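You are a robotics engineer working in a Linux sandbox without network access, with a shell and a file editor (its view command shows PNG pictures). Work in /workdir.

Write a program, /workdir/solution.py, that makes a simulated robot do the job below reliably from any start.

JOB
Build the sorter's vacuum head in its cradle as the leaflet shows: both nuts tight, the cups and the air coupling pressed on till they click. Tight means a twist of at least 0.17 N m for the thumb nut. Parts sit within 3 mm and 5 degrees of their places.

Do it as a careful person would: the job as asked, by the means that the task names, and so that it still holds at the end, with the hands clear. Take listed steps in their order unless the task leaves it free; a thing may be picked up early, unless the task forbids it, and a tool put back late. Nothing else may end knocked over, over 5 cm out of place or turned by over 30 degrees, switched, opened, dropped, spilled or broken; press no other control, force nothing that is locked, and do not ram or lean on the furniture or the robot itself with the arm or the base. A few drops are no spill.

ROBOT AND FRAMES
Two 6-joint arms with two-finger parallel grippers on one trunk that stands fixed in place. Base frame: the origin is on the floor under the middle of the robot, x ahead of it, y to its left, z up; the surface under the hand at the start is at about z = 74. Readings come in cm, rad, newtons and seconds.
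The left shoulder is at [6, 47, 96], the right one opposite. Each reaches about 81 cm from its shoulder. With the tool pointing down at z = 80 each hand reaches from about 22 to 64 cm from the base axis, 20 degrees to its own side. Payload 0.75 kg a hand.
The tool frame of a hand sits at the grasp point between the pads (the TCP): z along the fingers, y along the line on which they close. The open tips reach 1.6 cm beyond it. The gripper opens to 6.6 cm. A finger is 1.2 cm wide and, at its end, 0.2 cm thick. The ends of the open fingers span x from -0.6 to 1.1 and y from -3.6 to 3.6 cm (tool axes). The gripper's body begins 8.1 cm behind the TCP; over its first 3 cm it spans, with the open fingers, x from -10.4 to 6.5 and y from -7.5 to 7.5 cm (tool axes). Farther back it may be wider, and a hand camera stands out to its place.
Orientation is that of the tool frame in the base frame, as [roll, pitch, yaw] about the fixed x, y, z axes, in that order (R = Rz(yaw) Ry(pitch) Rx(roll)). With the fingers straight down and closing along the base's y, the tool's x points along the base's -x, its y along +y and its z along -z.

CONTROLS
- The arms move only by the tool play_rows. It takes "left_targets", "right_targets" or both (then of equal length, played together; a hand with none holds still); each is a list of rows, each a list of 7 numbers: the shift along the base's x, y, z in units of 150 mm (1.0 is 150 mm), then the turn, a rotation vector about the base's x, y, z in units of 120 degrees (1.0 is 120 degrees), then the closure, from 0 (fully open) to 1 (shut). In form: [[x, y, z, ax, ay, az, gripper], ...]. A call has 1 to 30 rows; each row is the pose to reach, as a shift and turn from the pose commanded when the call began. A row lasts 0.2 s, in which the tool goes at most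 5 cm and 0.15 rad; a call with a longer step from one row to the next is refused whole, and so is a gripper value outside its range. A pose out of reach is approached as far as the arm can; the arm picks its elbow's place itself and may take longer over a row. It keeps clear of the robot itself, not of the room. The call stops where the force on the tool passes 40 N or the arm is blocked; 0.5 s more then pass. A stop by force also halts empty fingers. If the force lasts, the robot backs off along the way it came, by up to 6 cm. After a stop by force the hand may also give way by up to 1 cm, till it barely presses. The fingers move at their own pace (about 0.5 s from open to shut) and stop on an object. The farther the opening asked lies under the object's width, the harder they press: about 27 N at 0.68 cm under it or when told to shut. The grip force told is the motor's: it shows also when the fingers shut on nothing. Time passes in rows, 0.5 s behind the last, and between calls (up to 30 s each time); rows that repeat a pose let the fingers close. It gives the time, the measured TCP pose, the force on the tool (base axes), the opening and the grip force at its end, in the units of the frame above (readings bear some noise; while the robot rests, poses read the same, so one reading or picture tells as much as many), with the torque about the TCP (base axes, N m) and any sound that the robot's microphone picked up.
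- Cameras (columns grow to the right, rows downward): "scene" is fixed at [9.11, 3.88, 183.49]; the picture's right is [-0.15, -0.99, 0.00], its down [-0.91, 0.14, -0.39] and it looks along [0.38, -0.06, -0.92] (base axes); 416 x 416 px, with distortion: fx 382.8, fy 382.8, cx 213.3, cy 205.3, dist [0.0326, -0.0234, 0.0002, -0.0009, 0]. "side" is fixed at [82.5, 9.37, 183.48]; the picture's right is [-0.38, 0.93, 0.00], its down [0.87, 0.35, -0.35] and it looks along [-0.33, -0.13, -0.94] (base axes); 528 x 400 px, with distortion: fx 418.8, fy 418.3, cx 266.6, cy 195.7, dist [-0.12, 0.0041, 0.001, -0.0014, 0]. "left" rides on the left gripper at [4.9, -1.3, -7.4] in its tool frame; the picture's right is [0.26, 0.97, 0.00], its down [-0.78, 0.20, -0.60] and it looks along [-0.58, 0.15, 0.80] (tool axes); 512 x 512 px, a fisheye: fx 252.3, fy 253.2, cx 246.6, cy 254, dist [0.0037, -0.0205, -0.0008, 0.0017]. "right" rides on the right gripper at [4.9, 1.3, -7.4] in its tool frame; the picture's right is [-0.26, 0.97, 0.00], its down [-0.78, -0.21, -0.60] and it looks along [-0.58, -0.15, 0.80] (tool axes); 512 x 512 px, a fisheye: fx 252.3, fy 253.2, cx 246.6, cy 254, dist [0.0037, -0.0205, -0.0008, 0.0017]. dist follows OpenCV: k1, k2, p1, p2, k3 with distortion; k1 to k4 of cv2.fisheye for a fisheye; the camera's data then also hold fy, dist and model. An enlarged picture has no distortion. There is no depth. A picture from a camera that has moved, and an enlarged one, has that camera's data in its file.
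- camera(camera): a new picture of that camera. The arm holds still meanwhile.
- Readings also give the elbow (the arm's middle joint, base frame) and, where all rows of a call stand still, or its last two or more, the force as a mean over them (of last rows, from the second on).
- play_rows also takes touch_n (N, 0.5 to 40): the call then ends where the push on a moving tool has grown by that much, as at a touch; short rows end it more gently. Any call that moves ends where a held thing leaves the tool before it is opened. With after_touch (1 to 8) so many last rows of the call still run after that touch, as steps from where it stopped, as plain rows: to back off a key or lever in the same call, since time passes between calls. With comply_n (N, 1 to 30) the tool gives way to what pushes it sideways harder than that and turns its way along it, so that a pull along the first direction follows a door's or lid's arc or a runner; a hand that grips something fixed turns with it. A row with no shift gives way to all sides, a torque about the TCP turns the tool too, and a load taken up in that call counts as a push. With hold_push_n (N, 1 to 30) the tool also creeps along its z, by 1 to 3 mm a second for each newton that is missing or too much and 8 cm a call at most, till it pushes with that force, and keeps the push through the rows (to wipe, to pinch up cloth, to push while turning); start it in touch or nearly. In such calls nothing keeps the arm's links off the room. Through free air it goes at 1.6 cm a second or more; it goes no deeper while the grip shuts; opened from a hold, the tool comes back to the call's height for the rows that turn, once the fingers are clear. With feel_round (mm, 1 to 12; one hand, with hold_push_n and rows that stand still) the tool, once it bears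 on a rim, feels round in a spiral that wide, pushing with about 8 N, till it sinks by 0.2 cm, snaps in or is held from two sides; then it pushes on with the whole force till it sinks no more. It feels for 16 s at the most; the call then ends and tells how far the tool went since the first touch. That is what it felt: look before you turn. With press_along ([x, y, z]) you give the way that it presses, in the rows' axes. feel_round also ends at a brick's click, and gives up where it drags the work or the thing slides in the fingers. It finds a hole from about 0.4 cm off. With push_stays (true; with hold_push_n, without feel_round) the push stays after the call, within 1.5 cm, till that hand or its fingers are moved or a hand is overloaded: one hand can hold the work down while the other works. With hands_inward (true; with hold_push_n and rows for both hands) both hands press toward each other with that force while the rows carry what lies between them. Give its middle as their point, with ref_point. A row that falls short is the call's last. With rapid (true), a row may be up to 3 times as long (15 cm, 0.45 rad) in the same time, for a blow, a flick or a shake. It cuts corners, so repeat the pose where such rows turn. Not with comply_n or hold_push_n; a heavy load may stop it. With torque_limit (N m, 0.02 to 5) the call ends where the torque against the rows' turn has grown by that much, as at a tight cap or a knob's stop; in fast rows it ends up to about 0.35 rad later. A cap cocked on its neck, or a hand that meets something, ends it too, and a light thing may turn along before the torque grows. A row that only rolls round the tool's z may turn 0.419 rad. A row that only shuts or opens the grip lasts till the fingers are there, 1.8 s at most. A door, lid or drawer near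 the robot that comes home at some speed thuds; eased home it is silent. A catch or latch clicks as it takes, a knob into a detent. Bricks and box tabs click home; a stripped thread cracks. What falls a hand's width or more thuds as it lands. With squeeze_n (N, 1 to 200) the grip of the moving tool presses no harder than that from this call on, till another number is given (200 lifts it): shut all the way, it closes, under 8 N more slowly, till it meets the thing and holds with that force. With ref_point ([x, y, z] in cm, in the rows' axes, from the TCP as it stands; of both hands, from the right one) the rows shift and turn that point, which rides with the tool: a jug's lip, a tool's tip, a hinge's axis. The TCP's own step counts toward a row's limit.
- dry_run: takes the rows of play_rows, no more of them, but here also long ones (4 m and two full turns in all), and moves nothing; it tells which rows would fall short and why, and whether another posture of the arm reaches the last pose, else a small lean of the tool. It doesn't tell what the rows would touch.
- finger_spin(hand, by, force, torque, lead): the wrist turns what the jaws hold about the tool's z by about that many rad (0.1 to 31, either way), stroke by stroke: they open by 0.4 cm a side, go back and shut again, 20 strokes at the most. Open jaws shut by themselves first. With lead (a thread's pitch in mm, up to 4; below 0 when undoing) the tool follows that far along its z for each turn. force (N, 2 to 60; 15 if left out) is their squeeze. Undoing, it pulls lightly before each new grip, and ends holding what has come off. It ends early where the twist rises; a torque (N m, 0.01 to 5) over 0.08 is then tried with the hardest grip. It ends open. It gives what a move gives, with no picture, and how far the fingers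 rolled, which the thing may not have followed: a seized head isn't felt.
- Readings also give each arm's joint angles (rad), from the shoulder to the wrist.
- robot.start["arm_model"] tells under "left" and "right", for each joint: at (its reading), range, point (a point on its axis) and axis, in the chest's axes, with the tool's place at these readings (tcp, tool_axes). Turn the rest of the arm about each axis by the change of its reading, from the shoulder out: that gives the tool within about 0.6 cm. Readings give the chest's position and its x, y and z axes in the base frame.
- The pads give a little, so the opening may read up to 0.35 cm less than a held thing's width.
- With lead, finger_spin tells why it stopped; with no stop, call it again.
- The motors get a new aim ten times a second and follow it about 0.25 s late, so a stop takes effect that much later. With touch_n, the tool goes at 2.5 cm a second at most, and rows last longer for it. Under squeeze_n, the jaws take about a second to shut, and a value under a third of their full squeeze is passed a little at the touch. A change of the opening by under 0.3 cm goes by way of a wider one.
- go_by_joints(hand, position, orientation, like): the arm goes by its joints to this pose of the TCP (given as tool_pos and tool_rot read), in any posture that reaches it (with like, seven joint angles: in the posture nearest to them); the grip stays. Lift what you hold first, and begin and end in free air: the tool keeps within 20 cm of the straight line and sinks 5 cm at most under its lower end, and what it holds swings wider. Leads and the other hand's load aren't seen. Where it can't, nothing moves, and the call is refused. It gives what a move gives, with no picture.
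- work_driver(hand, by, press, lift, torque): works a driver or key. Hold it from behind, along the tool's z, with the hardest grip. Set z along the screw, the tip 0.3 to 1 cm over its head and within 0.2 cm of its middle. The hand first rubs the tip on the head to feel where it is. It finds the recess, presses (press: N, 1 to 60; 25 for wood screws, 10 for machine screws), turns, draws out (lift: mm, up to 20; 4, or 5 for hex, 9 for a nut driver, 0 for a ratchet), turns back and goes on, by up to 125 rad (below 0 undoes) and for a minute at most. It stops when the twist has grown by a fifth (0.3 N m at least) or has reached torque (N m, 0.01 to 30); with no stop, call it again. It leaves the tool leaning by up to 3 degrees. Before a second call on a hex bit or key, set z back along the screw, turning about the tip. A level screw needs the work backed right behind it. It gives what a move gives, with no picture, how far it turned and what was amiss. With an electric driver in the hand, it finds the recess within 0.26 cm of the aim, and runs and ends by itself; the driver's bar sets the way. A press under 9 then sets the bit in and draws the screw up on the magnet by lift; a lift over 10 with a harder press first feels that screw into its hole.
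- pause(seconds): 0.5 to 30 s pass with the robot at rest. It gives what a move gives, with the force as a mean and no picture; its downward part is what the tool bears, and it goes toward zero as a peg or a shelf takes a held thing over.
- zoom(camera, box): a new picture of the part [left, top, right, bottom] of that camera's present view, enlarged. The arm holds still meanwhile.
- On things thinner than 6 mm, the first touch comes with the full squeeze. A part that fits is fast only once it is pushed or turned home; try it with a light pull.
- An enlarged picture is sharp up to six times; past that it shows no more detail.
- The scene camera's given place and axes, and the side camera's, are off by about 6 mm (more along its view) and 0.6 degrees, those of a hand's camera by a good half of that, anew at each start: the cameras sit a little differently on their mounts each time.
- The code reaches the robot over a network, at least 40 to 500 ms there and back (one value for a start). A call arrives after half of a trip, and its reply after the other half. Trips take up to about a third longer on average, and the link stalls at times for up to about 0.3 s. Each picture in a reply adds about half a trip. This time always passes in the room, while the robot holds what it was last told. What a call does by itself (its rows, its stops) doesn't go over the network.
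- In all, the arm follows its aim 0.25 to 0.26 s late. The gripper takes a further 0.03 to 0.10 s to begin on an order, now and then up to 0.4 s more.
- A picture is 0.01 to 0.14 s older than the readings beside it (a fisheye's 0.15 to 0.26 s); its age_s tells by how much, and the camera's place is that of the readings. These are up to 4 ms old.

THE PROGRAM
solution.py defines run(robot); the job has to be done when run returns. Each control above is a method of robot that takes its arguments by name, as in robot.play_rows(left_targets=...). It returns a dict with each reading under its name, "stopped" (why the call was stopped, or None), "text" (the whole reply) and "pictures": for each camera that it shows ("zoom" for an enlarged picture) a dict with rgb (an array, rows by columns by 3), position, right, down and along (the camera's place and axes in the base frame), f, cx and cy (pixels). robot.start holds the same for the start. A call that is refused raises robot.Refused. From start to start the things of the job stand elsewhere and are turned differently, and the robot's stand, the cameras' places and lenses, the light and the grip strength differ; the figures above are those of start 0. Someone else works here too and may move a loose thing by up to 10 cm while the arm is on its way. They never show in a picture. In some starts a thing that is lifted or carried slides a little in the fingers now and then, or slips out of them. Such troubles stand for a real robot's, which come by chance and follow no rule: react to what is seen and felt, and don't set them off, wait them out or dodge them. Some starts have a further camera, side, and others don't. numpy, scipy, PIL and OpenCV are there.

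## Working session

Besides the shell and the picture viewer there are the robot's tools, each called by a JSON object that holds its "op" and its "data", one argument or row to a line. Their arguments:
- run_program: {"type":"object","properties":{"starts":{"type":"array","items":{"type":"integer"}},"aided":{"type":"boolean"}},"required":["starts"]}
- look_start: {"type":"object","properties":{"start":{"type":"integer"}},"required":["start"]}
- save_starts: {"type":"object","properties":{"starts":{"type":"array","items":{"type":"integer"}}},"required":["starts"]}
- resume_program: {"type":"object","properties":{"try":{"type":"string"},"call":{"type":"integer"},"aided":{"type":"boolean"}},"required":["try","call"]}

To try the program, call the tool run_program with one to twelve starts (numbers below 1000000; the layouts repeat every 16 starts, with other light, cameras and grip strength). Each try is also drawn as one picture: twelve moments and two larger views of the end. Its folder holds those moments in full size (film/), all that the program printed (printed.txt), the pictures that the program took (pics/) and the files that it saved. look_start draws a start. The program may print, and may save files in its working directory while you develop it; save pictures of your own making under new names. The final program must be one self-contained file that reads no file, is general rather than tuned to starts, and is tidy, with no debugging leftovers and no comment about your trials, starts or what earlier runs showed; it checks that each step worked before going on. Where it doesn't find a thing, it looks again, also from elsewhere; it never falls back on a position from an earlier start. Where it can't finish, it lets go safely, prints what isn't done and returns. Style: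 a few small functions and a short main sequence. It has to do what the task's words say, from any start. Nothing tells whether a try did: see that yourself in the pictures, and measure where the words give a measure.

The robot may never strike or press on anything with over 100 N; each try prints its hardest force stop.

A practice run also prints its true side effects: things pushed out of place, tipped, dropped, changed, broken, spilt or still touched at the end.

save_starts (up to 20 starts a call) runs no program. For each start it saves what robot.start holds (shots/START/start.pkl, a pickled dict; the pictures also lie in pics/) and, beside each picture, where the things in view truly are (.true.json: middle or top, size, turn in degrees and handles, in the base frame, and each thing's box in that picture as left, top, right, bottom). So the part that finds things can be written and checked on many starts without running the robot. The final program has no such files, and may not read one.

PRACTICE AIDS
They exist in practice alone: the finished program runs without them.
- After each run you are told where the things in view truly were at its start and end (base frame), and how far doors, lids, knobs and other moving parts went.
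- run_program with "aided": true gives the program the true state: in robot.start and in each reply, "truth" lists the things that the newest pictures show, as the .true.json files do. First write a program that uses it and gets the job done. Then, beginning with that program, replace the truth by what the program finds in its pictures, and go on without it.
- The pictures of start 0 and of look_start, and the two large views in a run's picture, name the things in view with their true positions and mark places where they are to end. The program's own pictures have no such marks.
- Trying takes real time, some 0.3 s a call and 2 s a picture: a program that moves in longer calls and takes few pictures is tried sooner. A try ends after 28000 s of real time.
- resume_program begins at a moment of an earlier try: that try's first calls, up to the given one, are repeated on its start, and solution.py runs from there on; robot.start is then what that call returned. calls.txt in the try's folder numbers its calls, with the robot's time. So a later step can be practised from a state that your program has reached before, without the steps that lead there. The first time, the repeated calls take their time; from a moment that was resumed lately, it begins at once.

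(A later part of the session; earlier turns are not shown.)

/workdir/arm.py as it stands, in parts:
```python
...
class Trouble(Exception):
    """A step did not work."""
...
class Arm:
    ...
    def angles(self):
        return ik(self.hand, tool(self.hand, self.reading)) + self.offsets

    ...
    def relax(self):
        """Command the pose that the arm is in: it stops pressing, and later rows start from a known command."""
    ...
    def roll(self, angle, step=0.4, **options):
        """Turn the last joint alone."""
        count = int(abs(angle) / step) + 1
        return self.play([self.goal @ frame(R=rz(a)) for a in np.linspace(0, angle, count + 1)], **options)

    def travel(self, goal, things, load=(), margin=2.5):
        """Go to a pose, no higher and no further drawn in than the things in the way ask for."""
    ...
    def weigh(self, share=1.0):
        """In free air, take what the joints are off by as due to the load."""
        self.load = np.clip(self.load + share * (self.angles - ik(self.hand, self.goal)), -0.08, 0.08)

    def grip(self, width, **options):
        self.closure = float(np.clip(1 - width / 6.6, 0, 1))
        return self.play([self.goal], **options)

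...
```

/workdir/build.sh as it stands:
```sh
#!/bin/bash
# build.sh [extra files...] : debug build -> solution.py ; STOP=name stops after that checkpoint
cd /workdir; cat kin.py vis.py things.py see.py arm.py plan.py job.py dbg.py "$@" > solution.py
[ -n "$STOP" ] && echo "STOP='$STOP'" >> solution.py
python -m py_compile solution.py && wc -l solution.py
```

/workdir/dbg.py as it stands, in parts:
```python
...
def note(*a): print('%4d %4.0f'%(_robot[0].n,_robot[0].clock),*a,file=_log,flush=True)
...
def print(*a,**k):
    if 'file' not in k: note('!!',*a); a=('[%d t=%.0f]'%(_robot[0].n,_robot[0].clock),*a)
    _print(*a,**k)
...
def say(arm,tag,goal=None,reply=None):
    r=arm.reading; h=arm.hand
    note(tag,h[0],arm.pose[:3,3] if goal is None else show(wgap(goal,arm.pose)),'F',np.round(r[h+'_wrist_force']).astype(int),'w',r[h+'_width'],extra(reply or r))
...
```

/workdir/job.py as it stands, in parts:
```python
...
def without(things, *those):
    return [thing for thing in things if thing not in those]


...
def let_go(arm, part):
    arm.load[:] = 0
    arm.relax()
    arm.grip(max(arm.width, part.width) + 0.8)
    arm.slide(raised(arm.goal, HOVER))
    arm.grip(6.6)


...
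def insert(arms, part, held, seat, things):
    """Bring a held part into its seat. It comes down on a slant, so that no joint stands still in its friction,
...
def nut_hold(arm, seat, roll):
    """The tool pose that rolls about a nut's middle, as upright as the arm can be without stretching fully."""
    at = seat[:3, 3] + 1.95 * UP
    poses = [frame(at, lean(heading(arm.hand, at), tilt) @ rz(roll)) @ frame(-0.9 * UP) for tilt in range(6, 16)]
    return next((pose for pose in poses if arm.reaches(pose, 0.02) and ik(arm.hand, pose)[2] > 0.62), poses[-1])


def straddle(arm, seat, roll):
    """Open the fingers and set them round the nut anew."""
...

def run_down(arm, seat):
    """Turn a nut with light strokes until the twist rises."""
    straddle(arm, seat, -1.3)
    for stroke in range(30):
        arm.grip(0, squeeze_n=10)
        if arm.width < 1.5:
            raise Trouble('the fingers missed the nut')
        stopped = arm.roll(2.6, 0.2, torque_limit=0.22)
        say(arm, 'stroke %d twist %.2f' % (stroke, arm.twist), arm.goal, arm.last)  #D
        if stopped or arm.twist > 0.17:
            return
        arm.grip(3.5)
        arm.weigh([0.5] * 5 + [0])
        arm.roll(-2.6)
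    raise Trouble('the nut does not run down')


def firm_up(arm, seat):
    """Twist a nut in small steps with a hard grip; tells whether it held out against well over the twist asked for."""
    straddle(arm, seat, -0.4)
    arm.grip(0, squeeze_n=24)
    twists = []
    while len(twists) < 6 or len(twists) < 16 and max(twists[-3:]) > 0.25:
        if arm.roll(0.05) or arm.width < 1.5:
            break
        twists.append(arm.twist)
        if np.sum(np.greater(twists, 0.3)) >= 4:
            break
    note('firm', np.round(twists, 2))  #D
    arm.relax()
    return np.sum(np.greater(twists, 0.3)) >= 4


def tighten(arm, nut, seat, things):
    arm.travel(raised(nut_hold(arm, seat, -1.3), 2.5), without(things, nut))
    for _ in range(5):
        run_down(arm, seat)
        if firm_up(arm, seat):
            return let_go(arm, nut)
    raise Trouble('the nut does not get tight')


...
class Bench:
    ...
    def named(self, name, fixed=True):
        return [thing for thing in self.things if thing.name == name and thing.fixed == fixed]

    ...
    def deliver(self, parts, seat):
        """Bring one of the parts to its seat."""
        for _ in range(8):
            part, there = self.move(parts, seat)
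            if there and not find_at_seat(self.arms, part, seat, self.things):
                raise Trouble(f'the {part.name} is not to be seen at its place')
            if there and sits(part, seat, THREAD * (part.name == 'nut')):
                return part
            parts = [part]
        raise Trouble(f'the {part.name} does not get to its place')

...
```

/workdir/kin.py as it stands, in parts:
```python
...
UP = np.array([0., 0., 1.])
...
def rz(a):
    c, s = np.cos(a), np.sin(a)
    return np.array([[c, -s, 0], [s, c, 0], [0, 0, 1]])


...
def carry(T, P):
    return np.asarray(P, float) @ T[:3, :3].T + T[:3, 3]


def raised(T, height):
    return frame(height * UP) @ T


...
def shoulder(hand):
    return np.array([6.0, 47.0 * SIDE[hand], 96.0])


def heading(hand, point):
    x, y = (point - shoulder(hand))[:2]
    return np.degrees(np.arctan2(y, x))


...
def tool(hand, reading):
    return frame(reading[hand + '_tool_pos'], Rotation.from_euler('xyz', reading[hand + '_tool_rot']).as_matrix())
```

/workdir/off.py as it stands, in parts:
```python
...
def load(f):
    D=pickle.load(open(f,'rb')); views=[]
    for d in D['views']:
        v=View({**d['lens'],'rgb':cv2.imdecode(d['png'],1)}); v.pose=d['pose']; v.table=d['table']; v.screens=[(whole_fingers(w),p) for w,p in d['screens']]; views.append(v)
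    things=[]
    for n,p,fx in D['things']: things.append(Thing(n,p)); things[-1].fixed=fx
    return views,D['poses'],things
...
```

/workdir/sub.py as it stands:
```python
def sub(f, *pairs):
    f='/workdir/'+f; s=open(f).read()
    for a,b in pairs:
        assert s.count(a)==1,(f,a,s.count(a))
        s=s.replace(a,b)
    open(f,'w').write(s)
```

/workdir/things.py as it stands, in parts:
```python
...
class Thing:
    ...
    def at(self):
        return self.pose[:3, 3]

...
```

```bash
cd /workdir; cat > k13.py <<'EOF'
exec(open('/workdir/off.py').read())
run,hand,a,b=sys.argv[1],sys.argv[2],int(sys.argv[3]),int(sys.argv[4])
L=pickle.load(open(f'runs/{run}/calls.pkl','rb')); T0=None; line=''
for n,k,kw,out in L:
    if not a<=n<=b: continue
    T=tool(hand,out); p=carry(T,(0,0,0.9))
    if T0 is None: T0=p; H=rz(-np.radians(heading(hand,p)))
    rows=kw.get(hand+'_targets',[[0]*7])
    tag='grip' if len(rows)==1 and rows[0][6]>0.9 else 'open' if len(rows)==1 else 'turn' if rows[-1][6]>0.9 else 'back'
    line+=' %s %s w%.2f'%(tag,' '.join('%5.2f'%v for v in H@(p-T0)),out[hand+'_width'])+(' x%s'%np.round(H@T[:3,0],1)[:2] if n<a+3 else '')
    if tag=='back': print(n,line); line=''
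print(line)
EOF
python k13.py 030_start3 left 332 385; python k13.py 030_start6 left 312 357;  python k13.py 030_start6 left 400 436
```

```text
332  back  0.00  0.00  0.00 w3.51 x[-0.3 -1. ]
336  grip  0.14 -0.09  0.34 w2.49 x[-0.3 -1. ] turn -0.03  0.19 -0.07 w2.38 x[-0.3  1. ] open -0.02  0.16 -0.16 w3.45 back -0.04  0.08  0.10 w3.45
340  grip  0.09 -0.04  0.22 w2.38 turn  0.01  0.10  0.09 w2.32 open  0.05  0.11 -0.08 w3.54 back -0.21  0.10  0.26 w3.54
344  grip  0.02 -0.13  0.69 w2.49 turn  0.05  0.30  0.59 w2.38 open  0.14  0.30  0.51 w3.51 back -0.09 -0.12  0.44 w3.51
348  grip -0.01 -0.26  0.46 w2.49 turn -0.20  0.22  0.49 w2.35 open -0.15 -0.10  0.50 w3.54 back -0.05 -0.14  0.52 w3.54
352  grip  0.02 -0.14  0.55 w2.58 turn -0.03  0.07  0.36 w2.55 open -0.06  0.07  0.16 w3.54 back -0.07  0.03  0.46 w3.54
356  grip  0.06 -0.04  0.50 w2.44 turn  0.01  0.05  0.44 w2.35 open  0.02  0.03  0.37 w3.48 back  0.01 -0.01  0.26 w3.48
360  grip  0.04 -0.07  0.28 w2.52 turn -0.11  0.19  0.06 w2.32 open -0.10  0.21 -0.12 w3.51 back -0.02 -0.14  0.40 w3.51
364  grip -0.01 -0.17  0.23 w2.49 turn -0.08  0.23  0.14 w2.35 open -0.02  0.27  0.08 w3.48 back  0.12 -0.30  0.55 w3.48
368  grip  0.14 -0.23  0.45 w2.49 turn -0.06  0.27  0.35 w2.35 open -0.03  0.26  0.27 w3.48 back  0.07 -0.38  0.46 w3.48
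372  grip  0.09 -0.37  0.45 w2.49 turn -0.02  0.47  0.17 w2.35 open -0.12  0.53  0.10 w3.48 back  0.01 -0.62  0.27 w3.48
376  grip -0.02 -0.61  0.24 w2.38 turn -0.15  0.38  0.15 w2.26 open -0.11  0.39  0.04 w3.48 back -0.01 -0.64  0.37 w3.48
380  grip -0.00 -0.71  0.37 w2.32 turn -0.09  0.73  0.18 w2.06 open -0.13  0.70  0.16 w3.48 back -0.10 -1.00  0.09 w3.48
384  grip -0.06 -1.03  0.10 w2.03 turn -0.28  1.35 -0.09 w1.25 open -0.36  1.49 -0.10 w3.51 back  0.12 -1.78  0.23 w3.51
 grip  0.18 -1.92  0.21 w0.00
312  back  0.00  0.00  0.00 w3.45 x[-0.2 -1. ]
316  grip  0.05 -0.18 -0.20 w2.34 x[-0.2 -1. ] turn  0.09  0.23  0.16 w2.28 x[-0.3  1. ] open  0.09  0.28  0.19 w3.48 back  0.29 -0.07  0.28 w3.48
320  grip  0.21  0.02  0.28 w2.52 turn  0.10  0.12  0.21 w2.34 open  0.16  0.04  0.12 w3.54 back  0.26 -0.03  0.42 w3.54
324  grip  0.23 -0.06  0.42 w2.49 turn  0.18  0.09  0.40 w2.40 open  0.37 -0.08  0.66 w3.51 back  0.25 -0.16  0.49 w3.51
328  grip  0.15 -0.19  0.12 w2.46 turn  0.09  0.13  0.31 w2.34 open  0.09  0.16  0.31 w3.45 back  0.11 -0.09  0.02 w3.45
332  grip  0.11 -0.17  0.04 w2.46 turn  0.06  0.08  0.26 w2.34 open  0.04  0.11  0.27 w3.54 back  0.26 -0.24  0.25 w3.54
336  grip  0.20 -0.14  0.31 w2.49 turn  0.05  0.10  0.13 w2.34 open  0.06  0.10  0.27 w3.54 back  0.18 -0.39  0.14 w3.54
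340  grip  0.15 -0.28  0.10 w2.46 turn  0.16  0.17  0.17 w2.37 open  0.13  0.19  0.17 w3.48 back  0.32 -0.27  0.49 w3.48
344  grip  0.19 -0.17  0.09 w2.46 turn  0.21  0.13  0.18 w2.40 open  0.21  0.16  0.19 w3.48 back  0.10 -0.38 -0.29 w3.48
348  grip  0.07 -0.41 -0.14 w2.43 turn  0.00  0.21  0.01 w2.34 open -0.01  0.25  0.01 w3.54 back  0.15 -0.58 -0.03 w3.54
352  grip  0.11 -0.47 -0.10 w2.37 turn  0.09  0.21  0.03 w2.37 open  0.06  0.23  0.02 w3.45 back  0.22 -0.73  0.02 w3.45
356  grip  0.07 -0.74  0.09 w2.16 turn  0.00  0.78 -0.09 w2.13 open  0.01  0.81 -0.11 w3.54 back  0.37 -1.07  0.51 w3.54
 grip  0.45 -1.73  0.62 w0.00
400  back  0.00  0.00  0.00 w3.51 x[-0.2 -1. ]
404  grip  0.20  0.11  0.21 w2.40 x[-0.2 -1. ] turn  0.18  0.35  0.13 w2.37 x[-0.3  1. ] open  0.09  0.31  0.15 w3.48 back  0.32  0.28  0.56 w3.48
408  grip  0.29  0.29  0.56 w2.55 turn  0.32  0.05  0.64 w2.40 open  0.29  0.09  0.66 w3.48 back  0.15  0.11  0.02 w3.48
412  grip  0.13  0.05  0.16 w2.49 turn  0.10  0.31  0.17 w2.34 open  0.09  0.34  0.18 w3.45 back  0.37  0.30  0.68 w3.45
416  grip  0.29  0.25  0.67 w2.52 turn  0.34  0.03  0.69 w2.37 open  0.34  0.03  0.71 w4.41 back  0.12  0.06  0.19 w3.66
420  grip  0.10  0.08  0.20 w2.49 turn  0.17  0.24  0.42 w2.40 open  0.17  0.27  0.43 w3.51 back  0.36  0.28  0.87 w3.51
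424  grip  0.26  0.23  0.47 w2.55 turn  0.26  0.16  0.50 w2.40 open  0.26  0.19  0.51 w3.48 back  0.31  0.11  0.85 w3.48
428  grip  0.26  0.17  0.86 w2.49 turn  0.25  0.14  0.90 w2.34 open  0.24  0.16  0.92 w3.54 back  0.28  0.02  0.59 w3.54
432  grip  0.21  0.03  0.57 w2.46 turn  0.00  1.37  0.28 w1.71 open  0.03  1.41  0.27 w3.48 back  0.34 -0.35  0.53 w3.48
 grip  0.17 -0.32  0.53 w2.40 turn -0.79 -0.52  0.19 w1.53 open -1.02 -0.73  0.06 w0.93 open -1.26 -0.57 -0.06 w3.51
```

```bash
cd /workdir; sed -i "s#^RESUME=.*#RESUME='/workdir/runs/030*/state*.pkl'#" dbg.py; cat > /tmp/e.py <<'EOF'
import sys; sys.path.insert(0,'/workdir')
from sub import sub
s=open('/workdir/job.py').read()
a=s.index('def run_down('); b=s.index('def firm_up(')
s=s[:a]+'''def run_down(arm, seat):
    """Turn a nut with light strokes until the twist rises or the fingers ride off it."""
    straddle(arm, seat, -1.3)
    for stroke in range(30):
        arm.grip(0, squeeze_n=10)
        if arm.width < 1.5:
            raise Trouble('the fingers missed the nut')
        stopped = arm.roll(2.6, 0.2, torque_limit=0.22)
        say(arm, 'stroke %d twist %.2f' % (stroke, arm.twist), arm.goal, arm.last)  #D
        if stopped or arm.twist > 0.17 or arm.width < 2.15:
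            return
        arm.grip(3.5)
        arm.roll(-2.6)
        arm.weigh([0.5] * 5 + [0])
    raise Trouble('the nut does not run down')


'''+s[b:]
open('/workdir/job.py','w').write(s)
sub('job.py',("at = seat[:3, 3] + 1.95 * UP","at = seat[:3, 3] + 1.8 * UP"),("    for _ in range(5):\n        run_down","    for _ in range(8):\n        run_down"))
EOF
python /tmp/e.py; cat > x10.py <<'EOF'

def build(bench):
    robot=_robot[0]; nut=bench.named('nut')[0]; seat=nut.pose
    arm=min(bench.arms,key=lambda arm: norm(nut.at-shoulder(arm.hand))); other=without(bench.arms,arm)[0]
    def true():
        r=robot.camera(camera=other.hand); T=r['truth']
        if not hasattr(true,'x'): true.x=1; note(T)
        t=min((t for t in T if 'nut' in t['name']),key=lambda t:norm(np.array(t.get('middle',t.get('top')))[:2]-nut.at[:2]))
        return {k:v for k,v in t.items() if k not in('box','name','size')}
    note(true())
    arm.travel(raised(nut_hold(arm, seat, -0.4), 2.5), without(bench.things, nut))
    straddle(arm,seat,-0.4); arm.grip(0,squeeze_n=40); note('gripped',arm.width,true())
    for step,n in ((0.02,14),(-0.02,34)):
        for i in range(n):
            arm.roll(step); note('q5 %.1f twist %.2f moment %s w %.2f'%(np.degrees(arm.angles[5]),arm.twist,arm.reading[arm.hand+'_moment'],arm.width),true())
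            if arm.twist>0.52: break
    let_go(arm,nut)
EOF
./build.sh x10.py; grep "== done" runs/030_start0/log.txt; sed -n 378,381p runs/030_start0/calls.txt | cut -c1-150
```

```text
1503 solution.py
  48   76 == done setup real 111
  70  121 == done block real 165
  96  173 == done coupling real 226
 119  216 == done stem real 280
 142  261 == done stem real 340
 165  306 == done stem real 395
 197  377 == done stem real 495
 222  426 == done keeper real 558
 379  708 == done nut real 1170
 506  964 == done nut real 1600
 531 1009 == done cup real 1664
 555 1055 == done cup real 1733
 578 1097 == done cup real 1794
 646 1213 == done cup real 1923
378 708.0 s zoom
379 708.3 s zoom
380 715.6 s play_rows
381 716.9 s play_rows
```

{"op": "resume_program", "data": {
  "try": "030_start0",
  "call": 379,
  "aided": true
}}

```text
start 0: the program ran to its end; ended at 723 s after 5 calls; force stops 0; side effects: none; picture: runs/031_start0/film.png
truly, at the start (base frame, cm): manifold block middle [41.1, 28.8, 76.4], turned -159.0 degrees; brass stem middle [63.0, -23.0, 77.3], turned -90.0 degrees; brass stem middle [63.0, -27.5, 77.3], turned -90.0 degrees; brass stem middle [63.0, -32.0, 77.3], turned -90.0 degrees; brass stem middle [63.0, -36.5, 77.3], turned -90.0 degrees; keeper plate middle [63.0, 33.0, 75.8], turned -90.0 degrees; suction cup middle [48.9, -31.8, 75.3], turned -180.0 degrees; suction cup middle [42.6, -8.8, 75.3], turned -57.0 degrees; suction cup middle [68.4, -46.1, 75.3], turned 12.0 degrees; suction cup middle [57.4, -23.7, 75.3], turned 107.0 degrees; thumb nut middle [72.1, -34.2, 75.1], turned 6.0 degrees; thumb nut middle [50.8, 10.0, 75.1], turned 170.0 degrees; air coupling middle [43.0, -30.0, 76.1], turned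 42.0 degrees
truly, at the end (base frame, cm): manifold block middle [59.0, 0.0, 77.6], turned -90.0 degrees; brass stem middle [57.1, 6.9, 78.9], turned -11.0 degrees; brass stem middle [57.0, 2.3, 78.9], turned 5.0 degrees; brass stem middle [56.9, -6.9, 78.9], turned -56.0 degrees; brass stem middle [57.0, -2.3, 78.9], turned -56.0 degrees; keeper plate middle [57.0, 0.0, 78.0], turned -90.0 degrees; suction cup middle [48.9, -31.8, 75.3], turned -180.0 degrees; suction cup middle [42.6, -8.8, 75.3], turned -57.0 degrees; suction cup middle [68.4, -46.1, 75.3], turned 12.0 degrees; suction cup middle [57.4, -23.7, 75.3], turned 107.0 degrees; thumb nut middle [72.1, -34.2, 75.1], turned 6.0 degrees; thumb nut middle [57.1, 11.8, 79.4], turned 123.0 degrees; air coupling middle [61.4, 0.0, 78.8], turned -177.0 degrees
[380 t=0] CRASH
```

```bash
cd /workdir; cut -c1-600 runs/031_start0/log.txt
```

```text
 379    0 resumed /workdir/runs/030_start0/state0379.pkl 0.03146264369941541
 380    0 [{'name': 'manifold block', 'centre': [59.0, 0.0, 77.6], 'size': [27.0, 7.6, 4.8], 'yaw': -90.0, 'tilt': 0, 'foot_top_z': [75.2, 80.0]}, {'name': 'brass stem', 'centre': [57.1, 6.9, 78.9], 'size': [1.2, 1.2, 5.8], 'yaw': -11.0, 'tilt': 0, 'foot_top_z': [76.0, 81.8]}, {'name': 'brass stem', 'centre': [57.0, 2.3, 78.9], 'size': [1.2, 1.2, 5.8], 'yaw': 5.0, 'tilt': 0, 'foot_top_z': [76.0, 81.8]}, {'name': 'brass stem', 'centre': [56.9, -6.9, 78.9], 'size': [1.2, 1.2, 5.8], 'yaw': -56.0, 'tilt': 0, 'foot_top_z': [76.0, 81.8]}, {'name': 'brass stem', 'centre': [57.0, -2.3, 78.9], 'size': 
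 380    0 Traceback (most recent call last):
  File "solution.py", line 1397, in run
    build(bench)
    ~~~~~^^^^^^^
  File "solution.py", line 1496, in build
    note(true())
         ~~~~^^
  File "solution.py", line 1494, in true
    t=min((t for t in T if 'nut' in t['name']),key=lambda t:norm(np.array(t.get('middle',t.get('top')))[:2]-nut.at[:2]))
  File "solution.py", line 1494, in <lambda>
    t=min((t for t in T if 'nut' in t['name']),key=lambda t:norm(np.array(t.get('middle',t.get('top')))[:2]-nut.at[:2]))
                                                                 ~~~~~~~~~~~~~~~~~~~~~~~~~~~~~~~~~~~~~~^^^^
IndexError: too many indices for array: array is 0-dimensional, but 1 were indexed

 380    0 !! CRASH
 380    0 times {'camera': (1, 1)} real 832 cpu 1
```

```bash
cd /workdir; sed -i "s/t.get('middle',t.get('top'))/t['centre']/; s/if not hasattr(true,'x'): true.x=1; note(T)/pass/; s/return {k:v for k,v in t.items() if k not in('box','name','size')}/return t['centre'],t['yaw']/" x10.py; ./build.sh x10.py
```

```text
1503 solution.py
```

{"op": "resume_program", "data": {
  "try": "030_start0",
  "call": 379,
  "aided": true
}}

```text
start 0: the program ran to its end; ended at 805 s after 114 calls; force stops 0; side effects: none; picture: runs/032_start0/film.png
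truly, at the start (base frame, cm): manifold block middle [41.1, 28.8, 76.4], turned -159.0 degrees; brass stem middle [63.0, -23.0, 77.3], turned -90.0 degrees; brass stem middle [63.0, -27.5, 77.3], turned -90.0 degrees; brass stem middle [63.0, -32.0, 77.3], turned -90.0 degrees; brass stem middle [63.0, -36.5, 77.3], turned -90.0 degrees; keeper plate middle [63.0, 33.0, 75.8], turned -90.0 degrees; suction cup middle [48.9, -31.8, 75.3], turned -180.0 degrees; suction cup middle [42.6, -8.8, 75.3], turned -57.0 degrees; suction cup middle [68.4, -46.1, 75.3], turned 12.0 degrees; suction cup middle [57.4, -23.7, 75.3], turned 107.0 degrees; thumb nut middle [72.1, -34.2, 75.1], turned 6.0 degrees; thumb nut middle [50.8, 10.0, 75.1], turned 170.0 degrees; air coupling middle [43.0, -30.0, 76.1], turned 42.0 degrees
truly, at the end (base frame, cm): manifold block middle [59.0, 0.0, 77.6], turned -90.0 degrees; brass stem middle [57.0, 6.9, 78.9], turned -10.0 degrees; brass stem middle [57.0, 2.3, 78.9], turned 6.0 degrees; brass stem middle [57.0, -6.9, 78.9], turned -56.0 degrees; brass stem middle [57.0, -2.3, 78.9], turned -55.0 degrees; keeper plate middle [57.0, 0.0, 78.0], turned -90.0 degrees; suction cup middle [48.9, -31.8, 75.3], turned -180.0 degrees; suction cup middle [42.6, -8.8, 75.3], turned -57.0 degrees; suction cup middle [68.4, -46.1, 75.3], turned 12.0 degrees; suction cup middle [57.4, -23.7, 75.3], turned 107.0 degrees; thumb nut middle [72.1, -34.2, 75.1], turned 6.0 degrees; thumb nut middle [56.9, 11.8, 79.4], turned 162.0 degrees; air coupling middle [61.4, 0.0, 78.8], turned -176.0 degrees
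[489 t=791] The vacuum head is built.
```

```bash
cd /workdir; cut -c1-160 runs/032_start0/log.txt
```

```text
 379    0 resumed /workdir/runs/030_start0/state0379.pkl 0.022360679774994344
 380    0 ([57.1, 11.8, 79.4], 123.0)
 387  718 straddle l [0.06 0.04 -0.19 | -0.1 0.1 0.2] F [-4  3  2] w 3.45 
 389  719 gripped 2.43 ([57.1, 11.8, 79.6], 123.0)
 391  720 q5 -23.0 twist 0.20 moment [0.13, -0.14, 0.17] w 2.42 ([57.1, 11.8, 79.4], 123.0)
 393  722 q5 -22.3 twist 0.28 moment [0.36, 0.19, 0.22] w 2.42 ([57.1, 11.8, 79.4], 123.0)
 395  723 q5 -20.9 twist 0.24 moment [0.14, -0.18, 0.26] w 2.43 ([57.0, 11.8, 79.4], 122.0)
 397  724 q5 -19.8 twist 0.25 moment [0.15, 0.23, 0.22] w 2.42 ([57.1, 11.8, 79.4], 122.0)
 399  726 q5 -19.0 twist 0.31 moment [0.16, -0.09, 0.22] w 2.42 ([57.0, 11.8, 79.5], 122.0)
 401  727 q5 -17.6 twist 0.26 moment [0.34, 0.19, 0.19] w 2.42 ([57.1, 11.8, 79.4], 121.0)
 403  729 q5 -16.0 twist 0.19 moment [0.08, 0.22, 0.12] w 2.42 ([57.1, 11.8, 79.4], 121.0)
 405  730 q5 -15.1 twist 0.23 moment [0.23, 0.0, 0.17] w 2.40 ([57.1, 11.8, 79.4], 121.0)
 407  732 q5 -13.0 twist 0.06 moment [0.15, -0.03, 0.06] w 2.38 ([57.1, 11.8, 79.4], 121.0)
 409  733 q5 -12.0 twist 0.07 moment [0.01, -0.14, 0.07] w 2.35 ([57.1, 11.8, 79.4], 121.0)
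 411  734 q5 -11.1 twist 0.13 moment [0.01, -0.18, 0.08] w 2.34 ([57.1, 11.8, 79.4], 121.0)
 413  736 q5 -10.1 twist 0.15 moment [0.01, -0.11, 0.15] w 2.33 ([57.1, 11.8, 79.4], 121.0)
 415  737 q5 -8.7 twist 0.12 moment [-0.16, -0.06, 0.09] w 2.33 ([57.1, 11.8, 79.4], 121.0)
 417  739 q5 -7.5 twist 0.10 moment [0.05, -0.11, 0.05] w 2.29 ([57.1, 11.8, 79.4], 121.0)
 419  740 q5 -7.5 twist -0.15 moment [-0.24, -0.12, -0.09] w 2.29 ([57.0, 11.8, 79.4], 121.0)
 421  741 q5 -8.3 twist -0.22 moment [-0.01, 0.03, -0.15] w 2.29 ([57.0, 11.7, 79.5], 122.0)
 423  743 q5 -8.8 twist -0.34 moment [0.34, 0.17, -0.26] w 2.29 ([57.0, 11.7, 79.5], 122.0)
 425  744 q5 -9.4 twist -0.42 moment [0.31, 0.09, -0.31] w 2.29 ([57.0, 11.7, 79.6], 123.0)
 427  746 q5 -11.1 twist -0.34 moment [0.31, 0.12, -0.27] w 2.29 ([57.0, 11.7, 79.4], 124.0)
 429  747 q5 -12.1 twist -0.36 moment [0.24, -0.24, -0.21] w 2.29 ([57.0, 11.7, 79.7], 125.0)
 431  748 q5 -13.5 twist -0.32 moment [0.07, 0.05, -0.26] w 2.31 ([57.1, 11.7, 79.5], 126.0)
 433  750 q5 -14.5 twist -0.34 moment [0.3, -0.01, -0.23] w 2.31 ([57.0, 11.7, 79.7], 127.0)
 435  751 q5 -15.3 twist -0.41 moment [0.29, 0.09, -0.25] w 2.31 ([57.1, 11.7, 79.6], 128.0)
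 437  752 q5 -17.0 twist -0.31 moment [0.26, -0.12, -0.17] w 2.31 ([57.1, 11.7, 79.7], 129.0)
 439  754 q5 -18.2 twist -0.29 moment [0.14, 0.0, -0.24] w 2.33 ([57.1, 11.7, 79.5], 131.0)
 441  755 q5 -19.3 twist -0.30 moment [0.22, -0.29, -0.22] w 2.31 ([57.0, 11.7, 79.5], 132.0)
 443  757 q5 -20.5 twist -0.29 moment [0.39, 0.15, -0.23] w 2.33 ([57.0, 11.7, 79.4], 133.0)
 445  758 q5 -21.6 twist -0.29 moment [0.29, -0.13, -0.2] w 2.33 ([57.1, 11.7, 79.4], 134.0)
 447  759 q5 -22.9 twist -0.26 moment [0.31, -0.15, -0.16] w 2.33 ([57.0, 11.7, 79.6], 135.0)
 449  761 q5 -24.0 twist -0.27 moment [0.4, 0.12, -0.2] w 2.33 ([57.2, 11.7, 79.6], 137.0)
 451  762 q5 -25.0 twist -0.30 moment [0.22, 0.03, -0.21] w 2.33 ([57.1, 11.7, 79.4], 138.0)
 453  764 q5 -26.6 twist -0.23 moment [0.37, 0.01, -0.11] w 2.33 ([57.1, 11.7, 79.4], 140.0)
 455  765 q5 -27.3 twist -0.30 moment [0.55, 0.13, -0.2] w 2.33 ([57.1, 11.7, 79.4], 141.0)
 457  766 q5 -28.5 twist -0.30 moment [0.54, 0.22, -0.19] w 2.33 ([57.1, 11.7, 79.4], 142.0)
 459  768 q5 -29.9 twist -0.25 moment [0.3, -0.22, -0.13] w 2.33 ([57.0, 11.7, 79.4], 143.0)
 461  769 q5 -31.2 twist -0.21 moment [0.5, 0.17, -0.15] w 2.33 ([57.0, 11.7, 79.4], 145.0)
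 463  770 q5 -32.2 twist -0.24 moment [0.46, 0.13, -0.14] w 2.33 ([57.0, 11.7, 79.4], 146.0)
 465  772 q5 -33.7 twist -0.18 moment [0.62, 0.21, -0.1] w 2.33 ([57.0, 11.7, 79.4], 147.0)
 467  773 q5 -35.3 twist -0.09 moment [0.3, 0.22, -0.15] w 2.33 ([57.0, 11.7, 79.4], 149.0)
 469  775 q5 -35.8 twist -0.21 moment [0.38, -0.22, -0.14] w 2.33 ([57.0, 11.7, 79.4], 149.0)
 471  776 q5 -36.9 twist -0.23 moment [0.5, 0.1, -0.09] w 2.34 ([57.0, 11.7, 79.4], 151.0)
 473  777 q5 -38.4 twist -0.16 moment [0.33, 0.18, -0.13] w 2.34 ([57.0, 11.7, 79.4], 152.0)
 475  779 q5 -39.9 twist -0.10 moment [0.17, 0.0, -0.06] w 2.34 ([57.0, 11.7, 79.4], 154.0)
 477  780 q5 -40.5 twist -0.19 moment [0.47, 0.06, -0.11] w 2.34 ([56.9, 11.7, 79.5], 155.0)
 479  781 q5 -42.0 twist -0.13 moment [0.49, 0.23, -0.1] w 2.34 ([56.9, 11.7, 79.5], 157.0)
 481  783 q5 -43.3 twist -0.09 moment [0.55, 0.22, -0.08] w 2.34 ([56.9, 11.7, 79.5], 158.0)
 483  784 q5 -44.3 twist -0.14 moment [0.36, 0.01, -0.07] w 2.34 ([56.9, 11.7, 79.5], 159.0)
 485  786 q5 -45.6 twist -0.10 moment [0.44, 0.23, -0.09] w 2.34 ([57.0, 11.7, 79.4], 161.0)
 489  791 !! The vacuum head is built.
 489  791 times {'camera': (50, 67), 'play_rows': (59, 102), 'go_by_joints': (1, 2)} real 172 cpu 2
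```

```bash
cd /workdir; ls runs/030_start0 | grep -v "^o0\|^state"; ls runs/030_start0/film | head -30; grep -h " firm " runs/030_start*/log.txt | cut -c1-150
```

```text
calls.pkl
calls.txt
film
film.png
log.txt
pics
printed.txt
solution.py
00_0s.png
01_41s.png
02_90s.png
03_145s.png
04_210s.png
05_292s.png
06_414s.png
07_571s.png
08_747s.png
09_924s.png
10_1079s.png
11_1227s.png
 372  702 firm [0.12 0.19 0.15 0.22 0.2  0.29 0.3  0.34 0.36 0.44 0.36]
 499  958 firm [0.25 0.29 0.34 0.42 0.37 0.39]
 368  792 firm [0.24 0.17 0.18 0.26 0.32 0.32 0.33 0.31]
 504 1091 firm [0.2  0.28 0.3  0.3  0.35 0.43 0.44 0.49]
 349  622 firm [0.31 0.3  0.43 0.45 0.38]
 483  874 firm [0.36 0.33 0.35 0.3 ]
 468  814 firm [0.14 0.19 0.17 0.2  0.21 0.29 0.33 0.4  0.37 0.32]
 586 1026 firm [0.28 0.33 0.38 0.34 0.35]
 340  657 firm [0.32 0.32 0.32 0.39]
 431  823 firm [0.07 0.05 0.12 0.03 0.04 0.02]
 472  896 firm [0.33 0.39 0.37 0.32]
 353  589 firm [0.05 0.09 0.05 0.06 0.1  0.14]
 428  724 firm [0.24 0.28 0.32 0.37 0.36 0.38]
 552  917 firm [0.08 0.05 0.07 0.03 0.03 0.13]
 602 1006 firm [0.3  0.3  0.34 0.33 0.37 0.39]
 448  881 firm [0.32 0.4  0.33 0.07 0.21 0.2 ]
 474  915 firm [0.33 0.39 0.29 0.32 0.28 0.27 0.16 0.18 0.34]
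 591 1140 firm [0.31 0.3  0.35 0.36]
 337  668 firm [0.21 0.28 0.32 0.34 0.36 0.34]
 451  898 firm [0.32 0.35 0.42 0.37]
```

```bash
cd /workdir; cat > x10.py <<'EOF'

def build(bench):
    robot=_robot[0]; nut=bench.named('nut')[0]; seat=nut.pose
    arm=min(bench.arms,key=lambda arm: norm(nut.at-shoulder(arm.hand))); other=without(bench.arms,arm)[0]
    def true():
        r=robot.camera(camera=other.hand); T=r['truth']
        t=min((t for t in T if 'nut' in t['name']),key=lambda t:norm(np.array(t['centre'])[:2]-nut.at[:2]))
        return t['centre'],t['yaw']
    note(true())
    arm.travel(raised(nut_hold(arm, seat, -0.4), 2.5), without(bench.things, nut))
    for roll,sq in ((-0.4,16),(-0.4,24),(-0.4,200),(-1.9,24),(0.8,24),(-1.9,200),(0.8,200)):
        straddle(arm,seat,roll); arm.grip(0,squeeze_n=sq); tw=[]; ws=[]; note('grip force',arm.reading[arm.hand+'_grip_force'])
        for i in range(14):
            arm.roll(0.05); tw.append(arm.twist); ws.append(arm.width)
        note(roll,sq,np.array(tw),'w',ws[0],ws[6],ws[-1],true()); say(arm,'end',arm.goal); arm.relax()
    straddle(arm,seat,-0.4)
    r=robot.finger_spin(hand=arm.hand,by=1.5,force=15,torque=0.45,lead=1); note(r['text']); arm.reading=r; arm.relax(); note(true())
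    let_go(arm,nut)
EOF
./build.sh x10.py
```

```text
1504 solution.py
```

{"op": "resume_program", "data": {
  "try": "030_start0",
  "call": 379,
  "aided": true
}}

```text
start 0: the program ran to its end; ended at 929 s after 180 calls; force stops 0; side effects: none; picture: runs/033_start0/film.png
truly, at the start (base frame, cm): manifold block middle [41.1, 28.8, 76.4], turned -159.0 degrees; brass stem middle [63.0, -23.0, 77.3], turned -90.0 degrees; brass stem middle [63.0, -27.5, 77.3], turned -90.0 degrees; brass stem middle [63.0, -32.0, 77.3], turned -90.0 degrees; brass stem middle [63.0, -36.5, 77.3], turned -90.0 degrees; keeper plate middle [63.0, 33.0, 75.8], turned -90.0 degrees; suction cup middle [48.9, -31.8, 75.3], turned -180.0 degrees; suction cup middle [42.6, -8.8, 75.3], turned -57.0 degrees; suction cup middle [68.4, -46.1, 75.3], turned 12.0 degrees; suction cup middle [57.4, -23.7, 75.3], turned 107.0 degrees; thumb nut middle [72.1, -34.2, 75.1], turned 6.0 degrees; thumb nut middle [50.8, 10.0, 75.1], turned 170.0 degrees; air coupling middle [43.0, -30.0, 76.1], turned 42.0 degrees
truly, at the end (base frame, cm): manifold block middle [59.0, -0.1, 77.6], turned -90.0 degrees; brass stem middle [57.0, 6.8, 78.9], turned -11.0 degrees; brass stem middle [57.0, 2.2, 78.9], turned 7.0 degrees; brass stem middle [56.9, -7.0, 78.9], turned -56.0 degrees; brass stem middle [56.9, -2.4, 78.9], turned -55.0 degrees; keeper plate middle [56.9, -0.1, 78.0], turned -90.0 degrees; suction cup middle [48.9, -31.8, 75.3], turned -180.0 degrees; suction cup middle [42.6, -8.8, 75.3], turned -57.0 degrees; suction cup middle [68.4, -46.1, 75.3], turned 12.0 degrees; suction cup middle [57.4, -23.7, 75.3], turned 107.0 degrees; thumb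 nut middle [72.1, -34.2, 75.1], turned 6.0 degrees; thumb nut middle [57.0, 11.7, 79.4], turned 104.0 degrees; air coupling middle [61.4, -0.1, 78.8], turned -176.0 degrees
[555 t=914] The vacuum head is built.
```

```bash
cd /workdir; cut -c1-260 runs/033_start0/log.txt
```

```text
 379    0 resumed /workdir/runs/030_start0/state0379.pkl 0.022360679774994344
 380    0 ([57.1, 11.8, 79.4], 123.0)
 387  718 straddle l [-0.04 0.12 -0.50 | 0.3 0.5 -0.1] F [-12   8   1] w 3.45 
 388  719 grip force 15.3
 403  736 -0.4 16 [ 0.18  0.19  0.17 -0.    0.14  0.03  0.13  0.21  0.29  0.37  0.39  0.36  0.31  0.32] w 2.44 2.26 2.33 ([57.1, 11.8, 79.4], 121.0)
 403  736 end l [-0.08 0.27 -0.42 | 0.3 0.7 1.6] F [11 -6  1] w 2.33 
 410  744 straddle l [0.08 -0.11 -0.23 | -0.1 -0.1 -0.0] F [-1  0  1] w 3.51 
 411  745 grip force 24.2
 426  761 -0.4 24 [0.32 0.22 0.21 0.03 0.1  0.13 0.09 0.14 0.23 0.26 0.38 0.41 0.42 0.43] w 2.42 2.26 2.29 ([57.1, 11.7, 79.5], 119.0)
 426  761 end l [0.00 0.11 -0.34 | -0.3 0.3 2.4] F [ 3 -2 -3] w 2.29 
 433  769 straddle l [-0.06 0.00 -0.12 | 0.2 0.3 -0.1] F [-11   7   0] w 3.49 
 434  771 grip force 26.9
 449  786 -0.4 200 [0.35 0.32 0.5  0.2  0.19 0.28 0.24 0.33 0.42 0.39 0.53 0.51 0.46 0.4 ] w 2.38 2.22 2.07 ([57.1, 11.7, 79.4], 113.0)
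 449  786 end l [-0.30 0.54 -0.13 | 1.0 1.7 2.2] F [-16  12  -1] w 2.07 
 456  795 straddle l [0.02 -0.02 -0.00 | -0.0 -0.0 -0.2] F [ 2 -1  3] w 3.46 
 457  796 grip force 24.1
 472  812 -1.9 24 [0.4  0.28 0.3  0.25 0.25 0.21 0.23 0.14 0.01 0.17 0.24 0.3  0.44 0.36] w 2.49 2.38 2.37 ([56.9, 11.7, 79.5], 112.0)
 472  812 end l [-0.14 -0.15 0.11 | -0.4 0.1 1.7] F [12 -9  3] w 2.37 
 479  821 straddle l [-0.03 -0.06 -0.17 | -0.2 -0.0 -0.1] F [ 4 -3  1] w 3.45 
 480  822 grip force 23.2
 495  838 0.8 24 [0.03 0.09 0.15 0.22 0.44 0.5  0.53 0.49 0.42 0.45 0.37 0.34 0.22 0.05] w 2.33 2.31 2.35 ([56.8, 11.7, 79.5], 109.0)
 495  838 end l [0.09 0.25 -0.02 | -0.2 0.1 0.5] F [12 -9  2] w 2.35 
 502  848 straddle l [-0.22 0.03 -0.15 | 0.3 0.5 0.0] F [-9  7  2] w 3.46 
 503  849 grip force 27.1
 518  865 -1.9 200 [0.51 0.45 0.5  0.38 0.26 0.41 0.23 0.1  0.13 0.21 0.33 0.41 0.35 0.6 ] w 2.38 2.33 2.17 ([56.8, 11.8, 79.6], 107.0)
 518  865 end l [-0.69 -0.53 0.07 | -0.3 1.0 2.7] F [-16   8  -4] w 2.17 
 525  874 straddle l [0.18 0.14 0.24 | 0.2 -0.1 0.3] F [-5  4  2] w 3.46 
 526  875 grip force 27.0
 541  891 0.8 200 [0.17 0.15 0.1  0.09 0.14 0.31 0.43 0.57 0.63 0.56 0.55 0.52 0.48 0.42] w 2.42 2.26 2.4 ([56.8, 11.7, 79.5], 104.0)
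 541  891 end l [0.04 0.15 0.25 | -0.2 0.7 2.8] F [10 -5  4] w 2.4 
 548  900 straddle l [0.01 -0.16 0.36 | -0.2 -0.3 0.3] F [-2  2  2] w 3.49 
 549  909 clock: 909.0
left_tool_pos: [56.76, 13.07, 81.0]
left_tool_rot: [3.084, 0.11, 1.538]
left_wrist_force: [-5.3, 3.7, -0.4]
left_mean force: [-5.61, 3.97, -0.41]
left_moment: [0.12, 0.12, -0.01]
left_width: 3.63
left_grip_force: 0.1
left_joint angles: [0.567, 1.075, 0.0, 0.635, 0.066, 1.325, -1.047]
left_elbow: [30.6, 31.3, 105.0]
right_tool_pos: [45.89, -1.5, 87.75]
right_tool_rot: [-3.135, 0.316, -2.244]
right_wrist_force: [0.0, -0.3, -0.5]
right_mean force: [-0.02, -0.05, -0.05]
right_moment: [0.01, -0.01, 0.01]
right_width: 6.6
right_grip_force: 0.0
right_joint angles: [0.848, 0.766, 0.0, 1.031, 0.009, 1.03, -0.052]
right_elbow: [22.58, -28.2, 113.5]
chest position: [-0.0, -0.01, 95.99]
chest axes: [[1.0, 0.0, 0.0], [0.0, 1.0, 0.0], [0.0, 0.0, 1.0]]
fingers rolled: 1.501
strokes: 2
 551  910 ([57.0, 11.7, 79.4], 104.0)
 555  914 !! The vacuum head is built.
 555  914 times {'camera': (9, 13), 'play_rows': (157, 270), 'go_by_joints': (9, 14), 'finger_spin': (1, 15)} real 314 cpu 2
```

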